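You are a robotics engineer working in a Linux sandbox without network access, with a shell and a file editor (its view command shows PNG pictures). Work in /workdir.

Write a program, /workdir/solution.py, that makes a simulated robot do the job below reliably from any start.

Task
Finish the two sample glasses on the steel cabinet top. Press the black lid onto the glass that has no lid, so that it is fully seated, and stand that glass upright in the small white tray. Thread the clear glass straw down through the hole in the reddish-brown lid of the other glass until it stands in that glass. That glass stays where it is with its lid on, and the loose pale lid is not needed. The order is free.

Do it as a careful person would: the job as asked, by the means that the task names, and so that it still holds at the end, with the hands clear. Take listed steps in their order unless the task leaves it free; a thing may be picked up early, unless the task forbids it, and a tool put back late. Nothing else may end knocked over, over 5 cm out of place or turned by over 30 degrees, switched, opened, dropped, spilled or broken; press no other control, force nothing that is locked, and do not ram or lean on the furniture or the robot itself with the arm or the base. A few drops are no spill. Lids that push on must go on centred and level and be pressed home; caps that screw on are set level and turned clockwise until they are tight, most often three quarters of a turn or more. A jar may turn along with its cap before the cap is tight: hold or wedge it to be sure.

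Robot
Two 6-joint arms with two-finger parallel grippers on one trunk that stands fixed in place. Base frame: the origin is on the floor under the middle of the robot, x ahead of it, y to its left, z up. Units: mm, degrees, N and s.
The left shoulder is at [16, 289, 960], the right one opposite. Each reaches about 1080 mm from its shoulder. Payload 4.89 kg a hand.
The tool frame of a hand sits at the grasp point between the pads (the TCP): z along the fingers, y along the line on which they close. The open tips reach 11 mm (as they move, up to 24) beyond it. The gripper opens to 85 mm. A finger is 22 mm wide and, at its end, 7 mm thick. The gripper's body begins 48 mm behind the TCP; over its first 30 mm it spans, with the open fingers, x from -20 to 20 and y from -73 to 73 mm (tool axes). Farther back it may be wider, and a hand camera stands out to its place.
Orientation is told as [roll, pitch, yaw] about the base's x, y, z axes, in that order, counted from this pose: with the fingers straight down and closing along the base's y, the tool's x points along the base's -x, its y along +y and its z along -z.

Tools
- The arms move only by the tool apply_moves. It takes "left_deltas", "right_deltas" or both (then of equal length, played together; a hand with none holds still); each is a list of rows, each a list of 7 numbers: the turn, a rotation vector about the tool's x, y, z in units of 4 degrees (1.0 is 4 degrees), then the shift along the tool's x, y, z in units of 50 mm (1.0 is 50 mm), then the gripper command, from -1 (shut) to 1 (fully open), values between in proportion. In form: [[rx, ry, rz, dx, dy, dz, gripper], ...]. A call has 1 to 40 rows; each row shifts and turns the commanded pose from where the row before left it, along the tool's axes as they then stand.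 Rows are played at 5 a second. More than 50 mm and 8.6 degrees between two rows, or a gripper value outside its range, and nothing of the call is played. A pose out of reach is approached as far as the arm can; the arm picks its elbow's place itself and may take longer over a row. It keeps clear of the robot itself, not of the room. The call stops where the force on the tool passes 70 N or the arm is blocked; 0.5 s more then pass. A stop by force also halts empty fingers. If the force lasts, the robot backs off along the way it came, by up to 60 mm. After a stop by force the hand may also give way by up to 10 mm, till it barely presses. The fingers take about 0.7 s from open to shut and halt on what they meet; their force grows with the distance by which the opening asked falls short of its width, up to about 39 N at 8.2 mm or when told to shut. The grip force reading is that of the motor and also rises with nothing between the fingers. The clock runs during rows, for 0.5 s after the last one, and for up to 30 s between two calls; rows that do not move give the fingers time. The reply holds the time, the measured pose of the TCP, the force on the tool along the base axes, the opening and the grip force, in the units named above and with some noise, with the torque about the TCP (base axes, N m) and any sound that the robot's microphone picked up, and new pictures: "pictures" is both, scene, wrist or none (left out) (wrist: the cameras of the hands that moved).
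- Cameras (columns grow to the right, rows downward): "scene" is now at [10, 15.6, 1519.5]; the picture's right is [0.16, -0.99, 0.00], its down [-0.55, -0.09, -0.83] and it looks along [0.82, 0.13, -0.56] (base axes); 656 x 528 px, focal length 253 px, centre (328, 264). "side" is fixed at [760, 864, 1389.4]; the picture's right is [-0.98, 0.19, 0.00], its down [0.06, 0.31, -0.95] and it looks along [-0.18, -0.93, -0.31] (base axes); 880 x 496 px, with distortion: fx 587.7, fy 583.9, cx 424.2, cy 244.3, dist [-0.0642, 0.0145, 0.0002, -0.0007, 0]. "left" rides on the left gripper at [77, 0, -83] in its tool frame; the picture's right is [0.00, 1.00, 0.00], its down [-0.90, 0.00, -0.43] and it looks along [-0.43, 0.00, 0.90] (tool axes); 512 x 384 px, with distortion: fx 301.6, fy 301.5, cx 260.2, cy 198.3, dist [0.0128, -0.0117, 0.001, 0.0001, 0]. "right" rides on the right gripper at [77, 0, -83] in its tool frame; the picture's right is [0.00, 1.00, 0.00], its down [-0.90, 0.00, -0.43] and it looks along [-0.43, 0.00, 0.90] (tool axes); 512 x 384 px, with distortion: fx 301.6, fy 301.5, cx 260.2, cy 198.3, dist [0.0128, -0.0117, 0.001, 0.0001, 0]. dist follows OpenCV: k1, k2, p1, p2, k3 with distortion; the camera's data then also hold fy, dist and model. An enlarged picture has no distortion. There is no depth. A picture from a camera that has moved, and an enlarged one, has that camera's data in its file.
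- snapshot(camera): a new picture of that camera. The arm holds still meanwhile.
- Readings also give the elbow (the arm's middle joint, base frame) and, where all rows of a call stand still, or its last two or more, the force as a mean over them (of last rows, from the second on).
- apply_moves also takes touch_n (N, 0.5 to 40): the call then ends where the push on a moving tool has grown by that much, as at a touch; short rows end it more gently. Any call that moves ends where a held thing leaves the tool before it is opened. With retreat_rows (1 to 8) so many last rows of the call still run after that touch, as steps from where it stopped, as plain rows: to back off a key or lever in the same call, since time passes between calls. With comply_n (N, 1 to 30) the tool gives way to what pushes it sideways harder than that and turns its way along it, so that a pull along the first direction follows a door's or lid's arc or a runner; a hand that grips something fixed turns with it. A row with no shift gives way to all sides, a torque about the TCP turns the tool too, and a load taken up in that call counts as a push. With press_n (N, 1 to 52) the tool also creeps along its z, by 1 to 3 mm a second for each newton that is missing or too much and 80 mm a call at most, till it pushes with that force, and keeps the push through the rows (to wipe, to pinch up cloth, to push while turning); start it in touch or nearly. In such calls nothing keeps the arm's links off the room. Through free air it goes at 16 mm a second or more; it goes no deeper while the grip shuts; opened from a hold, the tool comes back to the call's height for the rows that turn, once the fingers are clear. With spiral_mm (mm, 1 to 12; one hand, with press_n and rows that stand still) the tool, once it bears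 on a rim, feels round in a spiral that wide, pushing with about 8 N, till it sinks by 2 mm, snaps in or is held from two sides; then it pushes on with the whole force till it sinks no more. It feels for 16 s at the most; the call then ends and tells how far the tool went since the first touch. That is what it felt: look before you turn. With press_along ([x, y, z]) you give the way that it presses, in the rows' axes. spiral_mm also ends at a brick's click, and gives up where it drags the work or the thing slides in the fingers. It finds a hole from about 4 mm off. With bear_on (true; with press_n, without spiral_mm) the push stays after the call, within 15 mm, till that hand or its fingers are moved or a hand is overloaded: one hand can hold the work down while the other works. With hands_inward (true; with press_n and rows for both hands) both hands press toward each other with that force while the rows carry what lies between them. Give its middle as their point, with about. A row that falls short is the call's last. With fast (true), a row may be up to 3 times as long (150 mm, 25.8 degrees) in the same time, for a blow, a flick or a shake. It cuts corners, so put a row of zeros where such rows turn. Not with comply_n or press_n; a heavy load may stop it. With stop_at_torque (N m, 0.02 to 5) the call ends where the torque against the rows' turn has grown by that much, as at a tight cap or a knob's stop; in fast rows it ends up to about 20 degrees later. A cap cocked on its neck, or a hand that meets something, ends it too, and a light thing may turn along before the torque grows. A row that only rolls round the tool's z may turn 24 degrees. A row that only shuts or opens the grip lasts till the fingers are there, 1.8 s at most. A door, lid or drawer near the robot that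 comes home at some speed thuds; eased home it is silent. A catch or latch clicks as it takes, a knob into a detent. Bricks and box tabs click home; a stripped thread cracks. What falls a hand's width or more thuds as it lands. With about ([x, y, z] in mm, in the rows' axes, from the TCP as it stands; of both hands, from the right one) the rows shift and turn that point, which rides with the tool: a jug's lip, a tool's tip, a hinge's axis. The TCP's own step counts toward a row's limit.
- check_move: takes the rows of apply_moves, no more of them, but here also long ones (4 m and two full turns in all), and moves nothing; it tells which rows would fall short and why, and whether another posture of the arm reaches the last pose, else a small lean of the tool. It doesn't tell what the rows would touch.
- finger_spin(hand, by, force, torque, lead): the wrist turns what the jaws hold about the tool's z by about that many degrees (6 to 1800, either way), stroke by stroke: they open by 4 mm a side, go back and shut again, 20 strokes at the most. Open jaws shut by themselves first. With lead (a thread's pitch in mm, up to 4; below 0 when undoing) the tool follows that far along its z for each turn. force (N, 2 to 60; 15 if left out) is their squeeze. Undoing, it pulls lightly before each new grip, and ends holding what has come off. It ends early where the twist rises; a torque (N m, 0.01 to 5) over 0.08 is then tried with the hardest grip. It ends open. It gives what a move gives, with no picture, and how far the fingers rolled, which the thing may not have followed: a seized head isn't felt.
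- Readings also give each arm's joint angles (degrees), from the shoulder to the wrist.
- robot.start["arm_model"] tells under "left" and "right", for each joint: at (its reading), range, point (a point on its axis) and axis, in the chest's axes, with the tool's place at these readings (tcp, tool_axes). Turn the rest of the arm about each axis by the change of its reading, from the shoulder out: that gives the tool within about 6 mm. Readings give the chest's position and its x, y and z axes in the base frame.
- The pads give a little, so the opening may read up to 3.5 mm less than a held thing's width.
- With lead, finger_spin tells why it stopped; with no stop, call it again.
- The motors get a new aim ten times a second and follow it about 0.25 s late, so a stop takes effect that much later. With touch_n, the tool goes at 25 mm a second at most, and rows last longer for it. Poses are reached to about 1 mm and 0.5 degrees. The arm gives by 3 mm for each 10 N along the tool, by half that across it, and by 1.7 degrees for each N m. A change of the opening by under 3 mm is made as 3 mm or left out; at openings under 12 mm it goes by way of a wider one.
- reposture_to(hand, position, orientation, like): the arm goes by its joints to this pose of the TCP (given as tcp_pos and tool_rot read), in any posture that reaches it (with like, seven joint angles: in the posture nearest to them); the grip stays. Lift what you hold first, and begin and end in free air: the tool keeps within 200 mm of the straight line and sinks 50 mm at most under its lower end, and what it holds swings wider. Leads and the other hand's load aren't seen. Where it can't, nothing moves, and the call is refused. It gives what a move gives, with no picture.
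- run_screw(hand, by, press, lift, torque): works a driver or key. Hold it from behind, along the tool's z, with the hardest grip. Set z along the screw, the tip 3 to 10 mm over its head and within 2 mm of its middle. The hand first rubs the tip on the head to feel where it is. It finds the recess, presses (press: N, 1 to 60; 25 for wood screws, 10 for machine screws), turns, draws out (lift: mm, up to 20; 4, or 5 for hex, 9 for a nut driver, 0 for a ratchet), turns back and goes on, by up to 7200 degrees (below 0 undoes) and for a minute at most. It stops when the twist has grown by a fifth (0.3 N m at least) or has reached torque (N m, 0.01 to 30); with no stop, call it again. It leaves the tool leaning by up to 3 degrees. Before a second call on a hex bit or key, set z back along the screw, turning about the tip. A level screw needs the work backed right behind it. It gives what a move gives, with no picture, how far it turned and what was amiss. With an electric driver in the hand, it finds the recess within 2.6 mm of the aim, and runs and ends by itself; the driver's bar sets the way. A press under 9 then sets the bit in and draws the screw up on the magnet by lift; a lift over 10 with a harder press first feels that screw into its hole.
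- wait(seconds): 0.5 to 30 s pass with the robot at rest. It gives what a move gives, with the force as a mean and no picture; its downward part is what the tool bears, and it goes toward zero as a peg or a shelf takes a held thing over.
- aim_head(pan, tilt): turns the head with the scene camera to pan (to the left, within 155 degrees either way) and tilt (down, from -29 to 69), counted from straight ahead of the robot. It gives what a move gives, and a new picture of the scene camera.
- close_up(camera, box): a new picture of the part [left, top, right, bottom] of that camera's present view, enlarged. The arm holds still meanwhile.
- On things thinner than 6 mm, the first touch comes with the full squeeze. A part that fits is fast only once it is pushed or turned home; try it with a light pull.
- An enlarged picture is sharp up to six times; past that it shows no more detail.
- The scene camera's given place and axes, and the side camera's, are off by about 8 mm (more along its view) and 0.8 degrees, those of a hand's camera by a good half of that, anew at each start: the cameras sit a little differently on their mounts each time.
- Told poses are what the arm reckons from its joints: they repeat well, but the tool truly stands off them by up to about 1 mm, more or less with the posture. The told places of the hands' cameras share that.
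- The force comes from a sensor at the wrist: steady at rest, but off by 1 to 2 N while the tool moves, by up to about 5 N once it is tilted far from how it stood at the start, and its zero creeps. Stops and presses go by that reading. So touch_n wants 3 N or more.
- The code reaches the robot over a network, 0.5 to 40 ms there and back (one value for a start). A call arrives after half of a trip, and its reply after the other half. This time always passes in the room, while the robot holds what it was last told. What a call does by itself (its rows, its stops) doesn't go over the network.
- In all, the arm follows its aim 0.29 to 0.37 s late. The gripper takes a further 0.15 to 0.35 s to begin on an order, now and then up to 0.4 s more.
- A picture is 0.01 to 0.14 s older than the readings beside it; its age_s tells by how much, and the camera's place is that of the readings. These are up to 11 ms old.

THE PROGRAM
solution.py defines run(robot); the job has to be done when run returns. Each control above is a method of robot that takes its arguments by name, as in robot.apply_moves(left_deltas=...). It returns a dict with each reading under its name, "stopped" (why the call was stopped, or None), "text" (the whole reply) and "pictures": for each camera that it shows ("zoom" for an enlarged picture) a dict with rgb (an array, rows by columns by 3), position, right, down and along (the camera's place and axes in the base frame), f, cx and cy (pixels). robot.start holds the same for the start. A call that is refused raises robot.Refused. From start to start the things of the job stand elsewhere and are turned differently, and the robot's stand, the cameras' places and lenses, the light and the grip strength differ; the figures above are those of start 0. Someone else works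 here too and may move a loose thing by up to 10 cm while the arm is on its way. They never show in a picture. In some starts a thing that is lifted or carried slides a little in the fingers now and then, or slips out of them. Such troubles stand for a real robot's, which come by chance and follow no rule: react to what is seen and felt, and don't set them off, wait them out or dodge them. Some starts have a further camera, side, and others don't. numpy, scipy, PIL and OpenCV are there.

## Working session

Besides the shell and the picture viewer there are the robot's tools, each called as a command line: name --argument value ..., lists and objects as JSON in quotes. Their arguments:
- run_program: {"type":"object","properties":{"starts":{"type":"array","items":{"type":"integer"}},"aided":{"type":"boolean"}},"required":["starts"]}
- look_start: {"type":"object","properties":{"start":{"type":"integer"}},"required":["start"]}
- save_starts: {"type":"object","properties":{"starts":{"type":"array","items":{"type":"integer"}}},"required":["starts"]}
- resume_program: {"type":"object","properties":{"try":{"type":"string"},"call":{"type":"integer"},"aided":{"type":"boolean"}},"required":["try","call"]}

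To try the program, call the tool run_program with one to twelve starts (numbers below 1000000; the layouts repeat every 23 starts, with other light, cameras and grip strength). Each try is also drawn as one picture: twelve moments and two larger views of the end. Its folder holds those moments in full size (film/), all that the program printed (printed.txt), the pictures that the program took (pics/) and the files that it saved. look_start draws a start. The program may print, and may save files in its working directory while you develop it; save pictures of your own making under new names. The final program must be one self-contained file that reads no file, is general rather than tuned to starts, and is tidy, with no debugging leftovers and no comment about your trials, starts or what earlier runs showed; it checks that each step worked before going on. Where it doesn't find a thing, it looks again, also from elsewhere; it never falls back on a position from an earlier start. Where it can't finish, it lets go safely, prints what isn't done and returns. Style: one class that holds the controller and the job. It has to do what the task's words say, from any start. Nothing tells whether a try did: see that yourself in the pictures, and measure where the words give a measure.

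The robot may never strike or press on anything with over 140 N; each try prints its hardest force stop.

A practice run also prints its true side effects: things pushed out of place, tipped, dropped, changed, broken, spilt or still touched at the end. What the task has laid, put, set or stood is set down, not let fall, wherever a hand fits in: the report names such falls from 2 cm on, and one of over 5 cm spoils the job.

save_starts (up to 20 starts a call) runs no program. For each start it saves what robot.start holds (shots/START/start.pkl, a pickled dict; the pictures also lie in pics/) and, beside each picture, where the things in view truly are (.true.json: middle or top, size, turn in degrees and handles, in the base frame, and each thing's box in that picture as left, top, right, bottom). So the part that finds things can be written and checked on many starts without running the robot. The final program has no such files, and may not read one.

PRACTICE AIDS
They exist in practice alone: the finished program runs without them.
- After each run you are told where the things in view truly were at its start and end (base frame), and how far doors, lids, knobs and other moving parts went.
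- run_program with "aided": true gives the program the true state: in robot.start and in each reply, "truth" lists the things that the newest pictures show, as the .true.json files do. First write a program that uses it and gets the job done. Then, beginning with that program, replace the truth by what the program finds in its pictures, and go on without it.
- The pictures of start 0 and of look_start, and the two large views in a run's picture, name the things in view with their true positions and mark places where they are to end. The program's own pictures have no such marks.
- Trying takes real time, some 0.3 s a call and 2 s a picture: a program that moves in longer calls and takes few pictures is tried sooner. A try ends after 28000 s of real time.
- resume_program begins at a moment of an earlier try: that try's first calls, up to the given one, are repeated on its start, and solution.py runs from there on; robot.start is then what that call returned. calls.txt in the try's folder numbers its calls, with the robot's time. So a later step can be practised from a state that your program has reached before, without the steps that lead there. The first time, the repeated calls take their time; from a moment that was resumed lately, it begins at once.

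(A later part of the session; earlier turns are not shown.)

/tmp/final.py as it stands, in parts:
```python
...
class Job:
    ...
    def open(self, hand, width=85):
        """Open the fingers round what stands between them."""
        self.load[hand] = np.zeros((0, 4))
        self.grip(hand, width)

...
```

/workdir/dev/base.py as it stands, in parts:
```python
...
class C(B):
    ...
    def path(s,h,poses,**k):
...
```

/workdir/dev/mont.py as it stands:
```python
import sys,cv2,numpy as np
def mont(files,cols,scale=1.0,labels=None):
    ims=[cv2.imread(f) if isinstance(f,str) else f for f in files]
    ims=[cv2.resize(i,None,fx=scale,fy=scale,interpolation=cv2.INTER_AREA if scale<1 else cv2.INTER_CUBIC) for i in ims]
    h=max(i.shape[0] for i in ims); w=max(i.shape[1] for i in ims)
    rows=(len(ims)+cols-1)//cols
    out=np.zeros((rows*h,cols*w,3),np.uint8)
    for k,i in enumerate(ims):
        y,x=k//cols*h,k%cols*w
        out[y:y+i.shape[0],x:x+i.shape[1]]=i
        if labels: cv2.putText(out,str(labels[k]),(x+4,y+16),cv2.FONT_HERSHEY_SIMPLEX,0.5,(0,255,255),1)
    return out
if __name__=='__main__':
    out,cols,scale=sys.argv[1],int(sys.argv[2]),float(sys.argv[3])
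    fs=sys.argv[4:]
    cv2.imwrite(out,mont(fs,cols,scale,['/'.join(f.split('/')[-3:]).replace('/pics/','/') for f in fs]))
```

resume_program --try "126_start120" --call 299 --aided true

```text
start 120: the program ran to its end; ended at 502 s after 15 calls; force stops 0; side effects: straw is still touched; picture: runs/135_start120/film.png
truly, at the start (base frame, mm): drinking glass middle [612.0, 239.0, 985.0], turned 145.0 degrees; white weighing tray top [773.0, 302.0, 913.0], turned -65.0 degrees; glass straw middle [677.0, -170.0, 915.0], turned 167.0 degrees; dark-lidded drinking glass middle [847.0, 145.0, 985.0], turned -132.0 degrees; black plastic lid middle [460.0, 36.0, 927.0], turned -45.0 degrees
truly, at the end (base frame, mm): drinking glass middle [775.0, 301.0, 989.0], turned 107.0 degrees; white weighing tray top [773.0, 302.0, 913.0], turned -65.0 degrees; glass straw middle [845.0, 142.0, 1176.0], turned 31.0 degrees; dark-lidded drinking glass middle [847.0, 145.0, 985.0], turned -132.0 degrees; black plastic lid middle [775.0, 301.0, 1070.0], turned 178.0 degrees; dark bamboo lid middle [847.0, 145.0, 1058.0], turned -132.0 degrees; weighing tray middle [773.0, 302.0, 917.0], turned -65.0 degrees; bamboo lid middle [981.0, 147.0, 919.0], turned -45.0 degrees; top supply cabinet drawer middle [618.0, 160.0, 779.0], slid to 0.0 (shut 0.0, open 475.0)
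truly, parts that move: top supply cabinet drawer slides from 0 (shut) to 475 (open) mm: 0 at the start, 0 to 0 on the way, 0 at the end
before [833.1, 128.5, 1262.7] [0.8, -84.9, 44.1] tip [ 847.5  143.1 1076.1] F [-2.4, -2.8, 0.3] [846.0, 143.0, 1176.0] 89 31.0 1076.0 False
pushed [832.5, 128.3, 1251.6] [0.5, -85.1, 44.4] tip [ 847.4  143.3 1065.1] F [-2.2, -2.6, 1.7] [845.0, 142.0, 1166.0] 89 31.0 1065.0 True
up [832.5, 128.5, 1255.4] [0.7, -84.9, 44.2] tip [ 846.9  143.1 1068.8] F [-2.5, -2.5, 0.7] [845.0, 142.0, 1169.0] 89 31.0 1069.0 False
hover [832.7, 128.4, 1262.2] [0.8, -84.9, 44.1] tip [ 847.1  143.  1075.6] F [-2.7, -2.7, 0.2] [845.0, 142.0, 1176.0] 89 31.0 1076.0 False
```

resume_program --try "126_start120" --call 283 --aided true

```text
start 120: the program ran to its end; ended at 487 s after 15 calls; force stops 0; side effects: straw is still touched; picture: runs/136_start120/film.png
truly, at the start (base frame, mm): drinking glass middle [612.0, 239.0, 985.0], turned 145.0 degrees; white weighing tray top [773.0, 302.0, 913.0], turned -65.0 degrees; glass straw middle [677.0, -170.0, 915.0], turned 167.0 degrees; dark-lidded drinking glass middle [847.0, 145.0, 985.0], turned -132.0 degrees; black plastic lid middle [460.0, 36.0, 927.0], turned -45.0 degrees
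truly, at the end (base frame, mm): drinking glass middle [775.0, 301.0, 989.0], turned 107.0 degrees; white weighing tray top [773.0, 302.0, 913.0], turned -65.0 degrees; glass straw middle [848.0, 145.0, 1176.0], turned 10.0 degrees; dark-lidded drinking glass middle [847.0, 145.0, 985.0], turned -132.0 degrees; black plastic lid middle [775.0, 301.0, 1070.0], turned 178.0 degrees; dark bamboo lid middle [847.0, 145.0, 1058.0], turned -132.0 degrees; weighing tray middle [773.0, 302.0, 917.0], turned -65.0 degrees; bamboo lid middle [981.0, 147.0, 919.0], turned -45.0 degrees; top supply cabinet drawer middle [618.0, 160.0, 779.0], slid to 0.0 (shut 0.0, open 475.0)
truly, parts that move: top supply cabinet drawer slides from 0 (shut) to 475 (open) mm: 0 at the start, 0 to 0 on the way, 0 at the end
before [833.9, 129.5, 1253.7] [0.9, -84.9, 44.0] tip [ 848.2  144.2 1067.1] F [-2.7, -2.6, 1.4] [848.0, 146.0, 1168.0] 90 11.0 1068.0 False
pushed [833.1, 129.1, 1251.1] [0.6, -85.1, 44.3] tip [ 848.   144.1 1064.6] F [-2.2, -2.6, 1.5] [848.0, 145.0, 1165.0] 90 0.0 1065.0 True
up [833.9, 129.5, 1254.8] [0.8, -84.9, 44.1] tip [ 848.3  144.1 1068.2] F [-3.0, -3.2, 0.8] [848.0, 145.0, 1169.0] 90 12.0 1069.0 False
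hover [833.9, 129.5, 1261.3] [0.8, -84.9, 44.1] tip [ 848.3  144.1 1074.7] F [-2.8, -3.2, 0.5] [848.0, 145.0, 1176.0] 90 10.0 1076.0 False
```

```bash
cd /workdir && cp dev/solution_v1_24of24.py solution.py && python - <<'EOF'
import glob,cv2,sys,os; sys.path.insert(0,'dev')
from mont import mont
ds=sorted(glob.glob('runs/13*_start120'))[-2:]; ims=[];lab=[]
Z=lambda d:sorted(glob.glob(d+'/pics/*_zoom.png'),key=lambda f:int(os.path.basename(f).split('_')[0]))
for d in ds:
    for f,t in zip(Z(d)[-4:],('before','pushed','up','hover')):
        ims.append(cv2.resize(cv2.convertScaleAbs(cv2.imread(f),alpha=1.8),(480,360))); lab.append(d[5:]+' '+t)
d='runs/126_start120'; F=dict(zip([int(l.split()[0]) for l in open(d+'/calls.txt') if 'close_up' in l],Z(d)))
for k in (278,299,316,486):
    im=cv2.imread(F[k]); h,w=im.shape[:2]; im=im[int(h*.25):int(h*.63),int(w*.35):int(w*.73)]
    ims.append(cv2.resize(cv2.convertScaleAbs(im,alpha=1.8),(480,360))); lab.append('original %d'%k)
cv2.imwrite('/tmp/m1.png',mont(ims,4,1,lab))
EOF
```

```text
(no output)
```

View /tmp/m1.png

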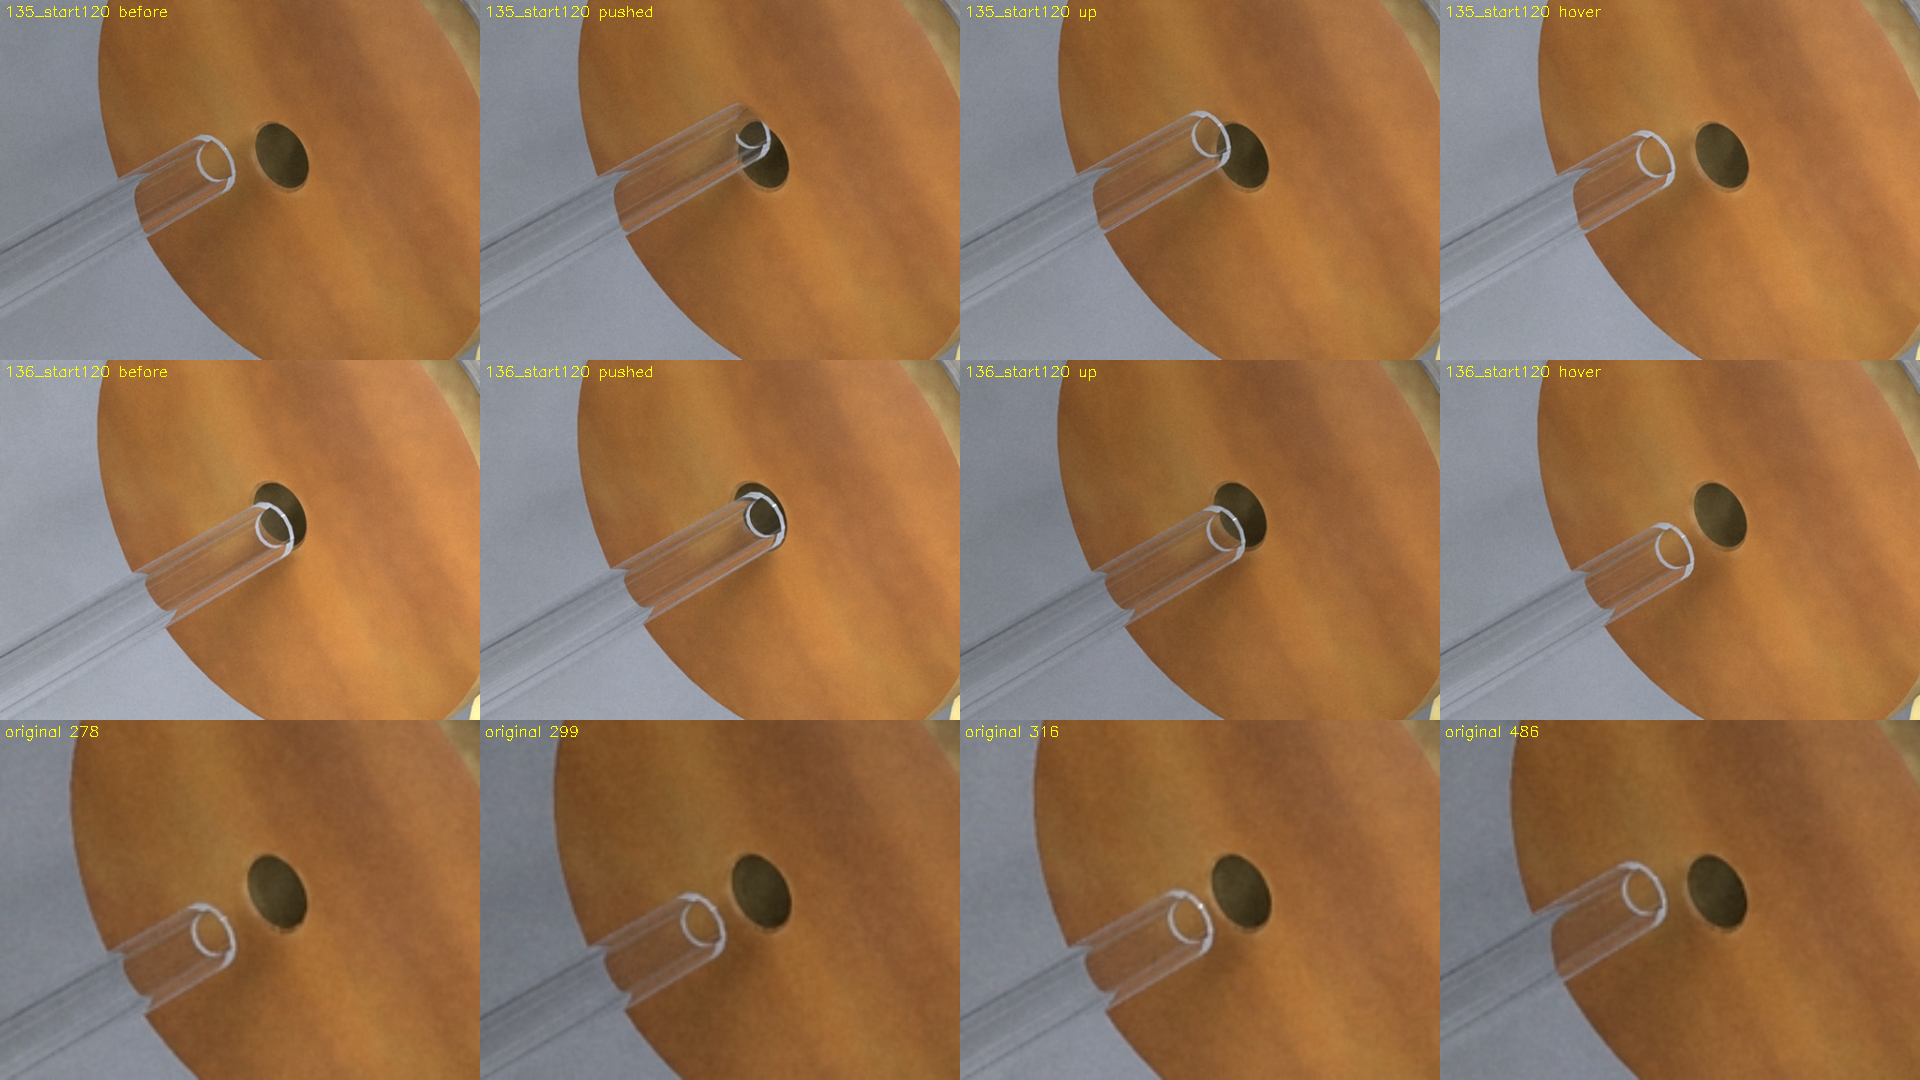

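```bash
cd /workdir && md5sum solution.py dev/solution_v1_24of24.py && wc -l solution.py && ls
```

```text
97c1eae5a53a8a8e5d3d8e28220d4662  solution.py
97c1eae5a53a8a8e5d3d8e28220d4662  dev/solution_v1_24of24.py
1544 solution.py
dev
pics
runs
shots
solution.py
src
start0
```

```bash
cd /workdir && sed -n 1,420p solution.py
```

```text
"""Cap the open glass and stand it in the tray; thread the straw into the lidded glass."""
import itertools
import re
from collections import namedtuple

import cv2
import numpy as np
from scipy import ndimage, optimize
from scipy.spatial.transform import Rotation

HANDS = ("left", "right")
UP = np.array([0.0, 0.0, 1.0])
DOWN = np.diag([-1.0, 1.0, -1.0])
MIRROR = np.array([1.0, -1.0, 1.0])

# Sizes of the work (mm).
TABLE, CABINET = 911.0, (618.0, 600.0)
AHEAD = np.array([640.0, 40.0, TABLE + 40])
GLASS_RADIUS, GLASS_HEIGHT = 36.0, 148.0
CAP_RADIUS, CAP_HEIGHT, PLUG_LENGTH = 37.5, 33.0, 9.0
CAPPED_HEIGHT = GLASS_HEIGHT + CAP_HEIGHT - PLUG_LENGTH
LID_RADIUS, LID_TOP, HOLE_RADIUS = 35.0, 154.0, 4.85
TRAY_SIZE, TRAY_HEIGHT, TRAY_FLOOR = (125.0, 95.0), 12.0, 4.0
STRAW_LENGTH, STRAW_RADIUS = 200.0, 4.0
GLASS_FLOOR, FINGER_WIDTH = 4.0, 22.0

# Where things are held: heights of the TCP over their feet, and the tool's lean for the glass. The capped glass is
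# held by its cap, so that it stays upright if the grip gives.
GLASS_GRIP, CAPPED_GRIP, GRIP_LEAN = 109.0, 148.0, 70.0
CAP_GRIP, STRAW_GRIP = 27.0, 20.0
PLUG = np.array([0.0, 0.0, CAP_GRIP])

# The glass is carried this low, round all that lies about; only the tray's rim is passed higher.
CARRY, OVER_RIM = 12.0, 29.0

# For each thing: the height looked at, the camera's distance, and the least score that counts as seen.
SIGHTS = {"jar": (LID_TOP, 280, 0.2), "spare": (12, 300, 0.08), "cap": (CAP_HEIGHT, 230, 0.55),
          "glass": (GLASS_HEIGHT, 220, 0.45), "tray": (TRAY_HEIGHT, 330, 0.48), "straw": (STRAW_RADIUS, 300, 0.62)}

# A pinch on the lying straw: which end (0 or 180), the tool's lean along it, its roll, its cant across it, how far in.
Pinch = namedtuple("Pinch", "end lean roll cant inset", defaults=[STRAW_GRIP])


class Trouble(Exception):
    """A step did not work out."""


class NoWay(Trouble):
    """There is no room for a move; nothing was moved."""


class Lost(Trouble):
    """A thing does not show."""


class Slip(Trouble):
    """A held thing has left the fingers."""


def other_than(hand):
    return HANDS[hand == "left"]


def skew(a, b):
    """The angle, 0 to 90 degrees, between lines of two headings."""
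    return np.abs((a - b + 90) % 180 - 90)


def turn(axis, degrees):
    """Rotation matrix about a unit vector."""
    return Rotation.from_rotvec(np.radians(degrees) * np.asarray(axis, float)).as_matrix()


def attitude(yaw, lean=0.0, roll=0.0):
    """Tool axes: fingers down, leant `lean` toward the heading `yaw`, rolled about themselves."""
    return turn(UP, yaw) @ turn([0, 1, 0], -lean) @ DOWN @ turn(UP, roll)


def heading(degrees):
    """Level unit vector."""
    return np.array([np.cos(np.radians(degrees)), np.sin(np.radians(degrees)), 0.0])


def unit(vector):
    return vector / np.linalg.norm(vector, axis=-1, keepdims=True)


def at_height(point, z):
    return np.array([point[0], point[1], z], float)


def apart(a, b):
    """Level distance between two points."""
    return float(np.hypot(a[0] - b[0], a[1] - b[1]))


class Job:
    """The controller of both arms and the job that it does."""

    def __init__(self, robot):
        self.robot = robot
        self.state = robot.start
        self.rng, self.variety = np.random.default_rng(0), 0.0
        self.aim = {hand: self.pose(hand) for hand in HANDS}
        self.jaws = {hand: 1.0 for hand in HANDS}
        self.load = {hand: np.zeros((0, 4)) for hand in HANDS}
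        self.way_out, self.taken_from = {}, {}
        self.things, self.ruled_out = {}, []
        self.top, self.corners = TABLE, None
        self.surveyed = self.snapped = self.capped = False
        self.read_arm_model(robot.start)
        self.read_cameras(robot.start)

    # ------------------------------------------------------------------ kinematics

    def read_arm_model(self, start):
        """Link sizes of the right arm; the left one is its mirror image."""
        model = start["arm_model"]["right"]
        point, axis = np.array(model["point"]), np.array(model["axis"])
        across = axis[1]
        self.base = point[0] + start["chest position"]
        self.offsets = (point[[1, 3, 5]] - point[0]) @ across
        self.links = (np.linalg.norm(np.cross(point[3] - point[1], across)), np.linalg.norm(point[4] - point[3]),
                      abs((point[6] - point[5]) @ axis[5]), abs((model["tcp"] - point[5]) @ axis[6]))
        self.limits = np.delete(np.array(model["range"]), 2, axis=0)

    def solve(self, hand, places, axes):
        """Joint angles, spare travel (degrees) and arm spheres for a series of tool poses."""
        places, axes = np.reshape(places, (-1, 3)), np.reshape(axes, (-1, 3, 3))
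        side = MIRROR if hand == "left" else np.ones(3)
        tool_x, tool_z = axes[:, :, 0] * side, axes[:, :, 2] * side
        upper, fore, link, tool = self.links
        wrist = places * side - tool * tool_z - self.base
        spread = np.maximum(np.hypot(wrist[:, 0], wrist[:, 1]), self.offsets[2] + 1)
        pan = np.arctan2(wrist[:, 1], wrist[:, 0]) - np.arcsin(self.offsets[2] / spread)
        out = np.stack([np.cos(pan), np.sin(pan), 0 * pan], 1)
        across = np.cross(UP, out)
        bend = np.arccos(np.clip((tool_z * across).sum(1), -1, 1))
        pitch = np.arctan2(-(tool_z * out).sum(1), -tool_z[:, 2])
        ahead = np.cos(pitch)[:, None] * out - np.sin(pitch)[:, None] * UP
        knuckle = wrist - link * ahead
        reach, rise = (knuckle * out).sum(1), knuckle[:, 2]
        cosine = (reach ** 2 + rise ** 2 - upper ** 2 - fore ** 2) / (2 * upper * fore)
        elbow = np.arccos(np.clip(cosine, -1, 1))
        lift = np.arctan2(reach, rise) - np.arctan2(fore * np.sin(elbow), upper + fore * np.cos(elbow))
        roll = np.arctan2((tool_x * np.cross(ahead, tool_z)).sum(1), -(tool_x * ahead).sum(1))
        angles = np.degrees(np.stack([pan, lift, elbow, lift + elbow - pitch, bend, roll], 1))
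        angles[:, 3] = (angles[:, 3] + 76) % 360 - 76
        spare = np.minimum(angles - self.limits[:, 0], self.limits[:, 1] - angles).min(1) - 4
        spare = np.minimum.reduce([spare, angles[:, 2] - 16, angles[:, 4] - 14, (spread - 200) / 4])

        joint = upper * (np.sin(lift)[:, None] * out + np.cos(lift)[:, None] * UP)
        inner = (self.offsets[1] - self.offsets[2]) * across + knuckle
        limbs = [(self.offsets[0] * across, joint + self.offsets[0] * across, 6, 64),
                 (joint, inner, 8, 50), (inner - 20 * across, knuckle, 4, 47),
                 (knuckle - 20 * ahead, wrist, 3, 47), (wrist - 20 * tool_z, wrist + 125 * tool_z, 5, 45)]
        centres = np.concatenate([np.linspace(a, b, n, axis=1) for a, b, n, _ in limbs], 1)
        radii = np.concatenate([[r] * n for _, _, n, r in limbs])
        return angles, spare, (centres + self.base) * side, radii

    @staticmethod
    def finger_tips(width):
        """How far the finger tips reach beyond the TCP at an opening."""
        return 11 + 13 * np.sqrt(max(0.0, 1 - (width / 85) ** 2))

    def spheres(self, hand, places, axes, width=None, load=None):
        """Joint angles, spare travel and the spheres that cover arm, gripper, camera and load."""
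        places, axes = np.reshape(places, (-1, 3)), np.reshape(axes, (-1, 3, 3))
        width = self.state[hand + "_grip_width"] if width is None else width
        half, tip = width / 2, self.finger_tips(width)
        finger = [[6, half + 4, tip - 6, 6], [-6, half + 4, tip - 6, 6], [0, half + 3, tip - 22, 12],
                  [0, half + 9, tip - 45, 15], [0, 35 + half / 2, -60, 20], [0, 36, -85, 24]]
        body = [[0, 0, -75, 28], [0, 0, -105, 40], [80, 0, -93, 30], [55, 0, -115, 22]]
        parts = np.vstack([body, finger, finger * np.array([1, -1, 1, 1]),
                           self.load[hand] if load is None else load])
        angles, spare, centres, radii = self.solve(hand, places, axes)
        held = places[:, None] + np.einsum("nij,kj->nki", axes, parts[:, :3])
        return angles, spare, np.concatenate([centres, held], 1), np.concatenate([radii, parts[:, 3]])

    def posts(self, ignore):
        """The things on the cabinet and the robot's mast as upright cylinders (x, y, radius, top)."""
        posts = [[0.0, 0.0, 80.0, 1620.0]]
        shapes = {"glass": (GLASS_RADIUS + 2, CAPPED_HEIGHT),
                  "jar": (GLASS_RADIUS, LID_TOP), "cap": (CAP_RADIUS, CAP_HEIGHT),
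                  "spare": (LID_RADIUS, 15.0), "tray": (72.0, TRAY_HEIGHT),
                  "standing straw": (GLASS_RADIUS, STRAW_LENGTH + 10)}
        for name, thing in self.things.items():
            if name in ignore:
                continue
            if name == "straw":
                posts += [[*(thing[:2] + s * heading(thing[2])[:2]), 10.0, self.top + 2 * STRAW_RADIUS]
                          for s in np.linspace(-92, 92, 11)]
            else:
                posts.append([thing[0], thing[1], shapes[name][0], self.top + shapes[name][1]])
        return np.array(posts)

    def inside(self, points):
        """How far points lie inside the cabinet's top."""
        inward = unit(np.cross(np.roll(self.corners, -1, 0) - self.corners, UP))
        return (points @ inward.T - (self.corners * inward).sum(1)).min(-1)

    def room(self, hand, places, axes, ignore=(), other_pose=None, **hand_shape):
        """Joint angles and the least room (mm) around the arm at each pose; below 0 where it can't be."""
        angles, spare, centres, radii = self.spheres(hand, places, axes, **hand_shape)
        posts = self.posts(ignore)
        beside = np.linalg.norm(centres[:, :, None, :2] - posts[:, :2], axis=-1) - posts[:, 2]
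        above = centres[:, :, None, 2] - posts[:, 3]
        gaps = np.hypot(np.maximum(beside, 0), np.maximum(above, 0)) + np.minimum(np.maximum(beside, above), 0)
        gaps = gaps.min(2)
        floor = centres[:, :, 2] - self.top + (radii < 21) * (30 if "table" in ignore else 0)
        gaps = np.minimum(gaps, np.where(centres[:, :, 0] > 120, floor, np.inf))
        if not self.surveyed:
            gaps[:, 14:] = np.minimum(gaps[:, 14:], floor[:, 14:] - LID_TOP)
        if self.corners is not None:
            normal = unit(np.cross(self.corners[3] - self.corners[2], UP))
            gaps = np.minimum(gaps, (centres - self.corners[2]) @ normal - (8 if self.surveyed else 30))
        own = np.linalg.norm(centres[:, 26:, None] - centres[:, None, :14], axis=-1) - radii[:14]
        gaps[:, 26:] = np.minimum(gaps[:, 26:], own.min(2) - 28)
        if "arm" not in ignore:
            other = other_than(hand)
            _, _, others, sizes = self.spheres(other, *(other_pose or self.pose(other)))
            near = np.linalg.norm(centres[:, :, None] - others[0], axis=-1) - sizes - 15 * (sizes > 25)
            gaps = np.minimum(gaps, near.min(2))
        return angles, np.minimum((gaps - radii).min(1), np.where(spare > 0, 15 + 2 * spare, spare - 1))

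    @staticmethod
    def between(start, goal, step=30.0, degrees=6.0, about=np.zeros(3)):
        """Poses after `start` up to `goal`; the tool's point `about` goes in a straight line."""
        (p0, r0), (p1, r1) = start, goal
        swing = Rotation.from_matrix(r0.T @ r1).as_rotvec()
        count = int(max(1, np.ceil(np.linalg.norm(p1 - p0) / step - 1e-6),
                        np.ceil(np.degrees(np.linalg.norm(swing)) / degrees - 1e-6)))
        share = np.arange(1, count + 1)[:, None] / count
        axes = r0 @ Rotation.from_rotvec(share * swing).as_matrix()
        a0, a1 = p0 + r0 @ about, p1 + r1 @ about
        return a0 + share * (a1 - a0) - axes @ about, axes

    def room_along(self, hand, poses, **options):
        """The least room on straight legs through the poses; below 0 where a joint would jump."""
        legs = [self.between(a, b, 20.0, 5.0) for a, b in zip(poses, poses[1:])]
        places = np.concatenate([[poses[0][0]]] + [leg[0] for leg in legs])
        axes = np.concatenate([[poses[0][1]]] + [leg[1] for leg in legs])
        angles, room = self.room(hand, places, axes, **options)
        return room.min() if np.abs(np.diff(angles, axis=0)).max(initial=0) < 25 else -100.0

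    def pose_at(self, hand, angles):
        """Tool poses for a series of joint angles."""
        pan, lift, elbow, wrist, bend, roll = np.radians(angles).T[:, :, None]
        out = np.hstack([np.cos(pan), np.sin(pan), 0 * pan])
        across = np.cross(UP, out)
        pitch = lift + elbow - wrist
        ahead = np.cos(pitch) * out - np.sin(pitch) * UP
        tool_z = np.sin(bend) * np.cross(ahead, -across) + np.cos(bend) * across
        tool_x = np.sin(roll) * np.cross(ahead, tool_z) - np.cos(roll) * ahead
        upper, fore, link, tool = self.links
        places = (self.base + self.offsets[2] * across + link * ahead + tool * tool_z
                  + (upper * np.sin(lift) + fore * np.sin(lift + elbow)) * out
                  + (upper * np.cos(lift) + fore * np.cos(lift + elbow)) * UP)
        side = MIRROR if hand == "left" else np.ones(3)
        tool_x, tool_z = tool_x * side, tool_z * side
        return places * side, np.stack([tool_x, np.cross(tool_z, tool_x), tool_z], 2)

    def route(self, hand, goal, level=False, ignore=()):
        """Poses on a free way to the goal; a level way keeps the load upright, and low if it can."""
        start = self.aim[hand]
        angles, room = self.room(hand, [start[0], goal[0]], [start[1], goal[1]], ignore)
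        need = room.min() - 2
        if room[1] < -2:
            raise NoWay(f"the {hand} hand has no room at {np.round(goal[0])}")
        count = 1 + int(np.abs(angles[1] - angles[0]).max() // 25)
        share = np.linspace(0, 1, count + 1)[:, None]
        swing = Rotation.from_matrix(start[1].T @ goal[1]).as_rotvec()
        ways = [(start[0] + share * (goal[0] - start[0]), start[1] @ Rotation.from_rotvec(share * swing).as_matrix())]
        if not level or start[1][2, 2] < -0.99:
            ways.append(self.pose_at(hand, angles[0] + share * (angles[1] - angles[0])))
        refusals = 0
        for trial in range(900):
            places, axes = ways[trial % len(ways)]
            detour = np.zeros((2, 3))
            if trial >= len(ways):
                size = min(30 + 1.5 * trial, 200)
                detour = self.rng.normal(0, 0.5 * size, (2, 3))
                detour[:, 2] = self.rng.uniform(0, max(0, trial - 300) / 3 if level else 1.5 * size, 2)
            places = places + (1 - share) * detour[0] + share * detour[1]
            poses = [start, *zip(places, axes), goal]
            if self.room_along(hand, poses, ignore=ignore) >= min(need, 18 - max(0, trial - 500) / 30):
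                rows = self.rows(hand, *zip(*poses[1:]))
                if "fall short" not in self.call("check_move", **{hand + "_deltas": rows})["text"]:
                    return poses[1:]
                refusals += 1
                if refusals > 12:
                    break
        raise NoWay(f"the {hand} hand finds no free way to {np.round(goal[0])}")

    # ------------------------------------------------------------------ motion

    def call(self, name, **arguments):
        reply = getattr(self.robot, name)(**arguments)
        if "left_tcp_pos" in reply:
            self.state = reply
        self.snapped |= bool(re.search("heard:.*snap", reply["text"]))
        return reply

    def pose(self, hand):
        """The measured place and axes of a tool."""
        angles = self.state[hand + "_tool_rot"]
        return (np.array(self.state[hand + "_tcp_pos"], float),
                Rotation.from_euler("xyz", angles, degrees=True).as_matrix() @ DOWN)

    def width(self, hand):
        return self.state[hand + "_grip_width"]

    def rows(self, hand, places, axes):
        """The rows that lead from the commanded pose through the given ones."""
        rows, (before, turned) = [], self.aim[hand]
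        for place, frame in zip(places, axes):
            swing = Rotation.from_matrix(turned.T @ frame).as_rotvec(degrees=True)
            rows.append([*map(float, swing / 4), *map(float, turned.T @ (place - before) / 50), self.jaws[hand]])
            before, turned = place, frame
        return rows

    def play(self, hand, places, axes, **options):
        """Send a hand through the poses, one a row. Tells why it was stopped, or None."""
        for first in range(0, len(places), 40):
            part = places[first:first + 40], axes[first:first + 40]
            reply = self.call("apply_moves", **{hand + "_deltas": self.rows(hand, *part)}, **options)
            stopped = reply["stopped"] or ("out of reach" if "out of reach" in reply["text"] else None)
            self.aim[hand] = self.pose(hand) if stopped else (part[0][-1], part[1][-1])
            if len(self.load[hand]) and ("left the tool" in (stopped or "") or self.width(hand) < 4):
                name, self.load[hand] = self.taken_from[hand][0], np.zeros((0, 4))
                if name == "glass":
                    self.leave_glass()
                raise Slip(f"the {name} slipped out of the {hand} hand")
            if stopped:
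                return stopped
        return None

    def line(self, hand, place, axes=None, step=30.0, degrees=6.0, about=np.zeros(3), **options):
        """Move a hand in a straight line. Tells why it was stopped, or None."""
        goal = (np.array(place, float), self.aim[hand][1] if axes is None else axes)
        return self.play(hand, *self.between(self.aim[hand], goal, step, degrees, about), **options)

    def shift(self, hand, offset, **options):
        return self.line(hand, self.aim[hand][0] + offset, **options)

    def lower(self, hand, depth):
        """Go down, by `depth` at most, till the load stands on something; tells whether it does."""
        goal, free = self.aim[hand][0] - depth * UP, self.rest(hand)[0][2]
        for _ in range(6):
            if not self.line(hand, goal, step=1.5, touch_n=5):
                break
            self.shift(hand, -3 * UP)
            borne = self.rest(hand)[0][2] - free
            if borne > 3:
                self.shift(hand, 2.5 * UP)
                return True
        return False

    def settle(self, hand, place, axes, within=0.5):
        """Bring the measured pose of a free hand onto the wanted one."""
        for _ in range(4):
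            now, turned = self.pose(hand)
            off = np.degrees(Rotation.from_matrix(turned.T @ axes).magnitude())
            self.aim[hand] = (now, turned)
            if np.linalg.norm(now - place) < within and off < 0.3:
                return
            self.line(hand, place, axes)

    def travel(self, hand, place, axes, level=False, ignore=()):
        """Take a hand through free air to a pose."""
        goal = (np.array(place, float), axes)
        poses = [self.aim[hand], *self.route(hand, goal, level, ignore)]
        pace = (22.0, 5.0) if len(self.load[hand]) else (42.0, 7.5)
        legs = [self.between(a, b, *pace) for a, b in zip(poses, poses[1:] + [goal])]
        stopped = self.play(hand, *(np.concatenate(part) for part in zip(*legs)))
        now, turned = self.pose(hand)
        miss = np.linalg.norm(now - goal[0]) + 100 * Rotation.from_matrix(turned.T @ axes).magnitude()
        if stopped or miss > 25:
            self.aim[hand] = (now, turned)
            raise Trouble(f"the {hand} hand did not get through: {stopped}")
        if miss > 3:
            self.settle(hand, *goal, within=1.5)

    def grip(self, hand, width):
        """Set the opening (0 is the full squeeze) and tell the opening reached."""
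        self.jaws[hand] = float(np.clip(width / 42.5 - 1, -1, 1))
        self.rest(hand)
        return self.width(hand)

    def rest(self, hand, rows=3):
        """Hold still; tells the mean force and torque at the wrist."""
        self.call("apply_moves", **{hand + "_deltas": [[0, 0, 0, 0, 0, 0, self.jaws[hand]]] * rows})
        return np.array(self.state[hand + "_wrist_force"]), np.array(self.state[hand + "_wrist_torque"])

    def idle(self, hand):
        return hand not in self.way_out and not len(self.load[hand])

    def park(self, hand):
        """Take an idle hand out of the way and out of the head's sight line."""
        side = 1 if hand == "left" else -1
        place = np.array([300, side * 330, 1260])
        if self.idle(hand) and np.linalg.norm(self.aim[hand][0] - place) > 20:
            self.travel(hand, place, attitude(-side * 10))

    def hold(self, hand, name, spheres, low, high):
        """Shut the fingers on a thing of a known width; from here on it counts as the hand's load."""
        if not low < self.grip(hand, 0) < high:
            raise Trouble(f"the {hand} hand missed the {name}")
        self.load[hand], self.taken_from[hand] = spheres, (name, self.aim[hand], self.things.pop(name))

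    def release(self, hand, width=85):
        """Open the fingers round what stands between them."""
        self.load[hand] = np.zeros((0, 4))
        self.grip(hand, width)

    def withdraw(self, hand):
        """Take a hand back out by the way that it came in."""
        if hand in self.way_out:
            self.shift(hand, self.way_out.pop(hand), step=12)
```

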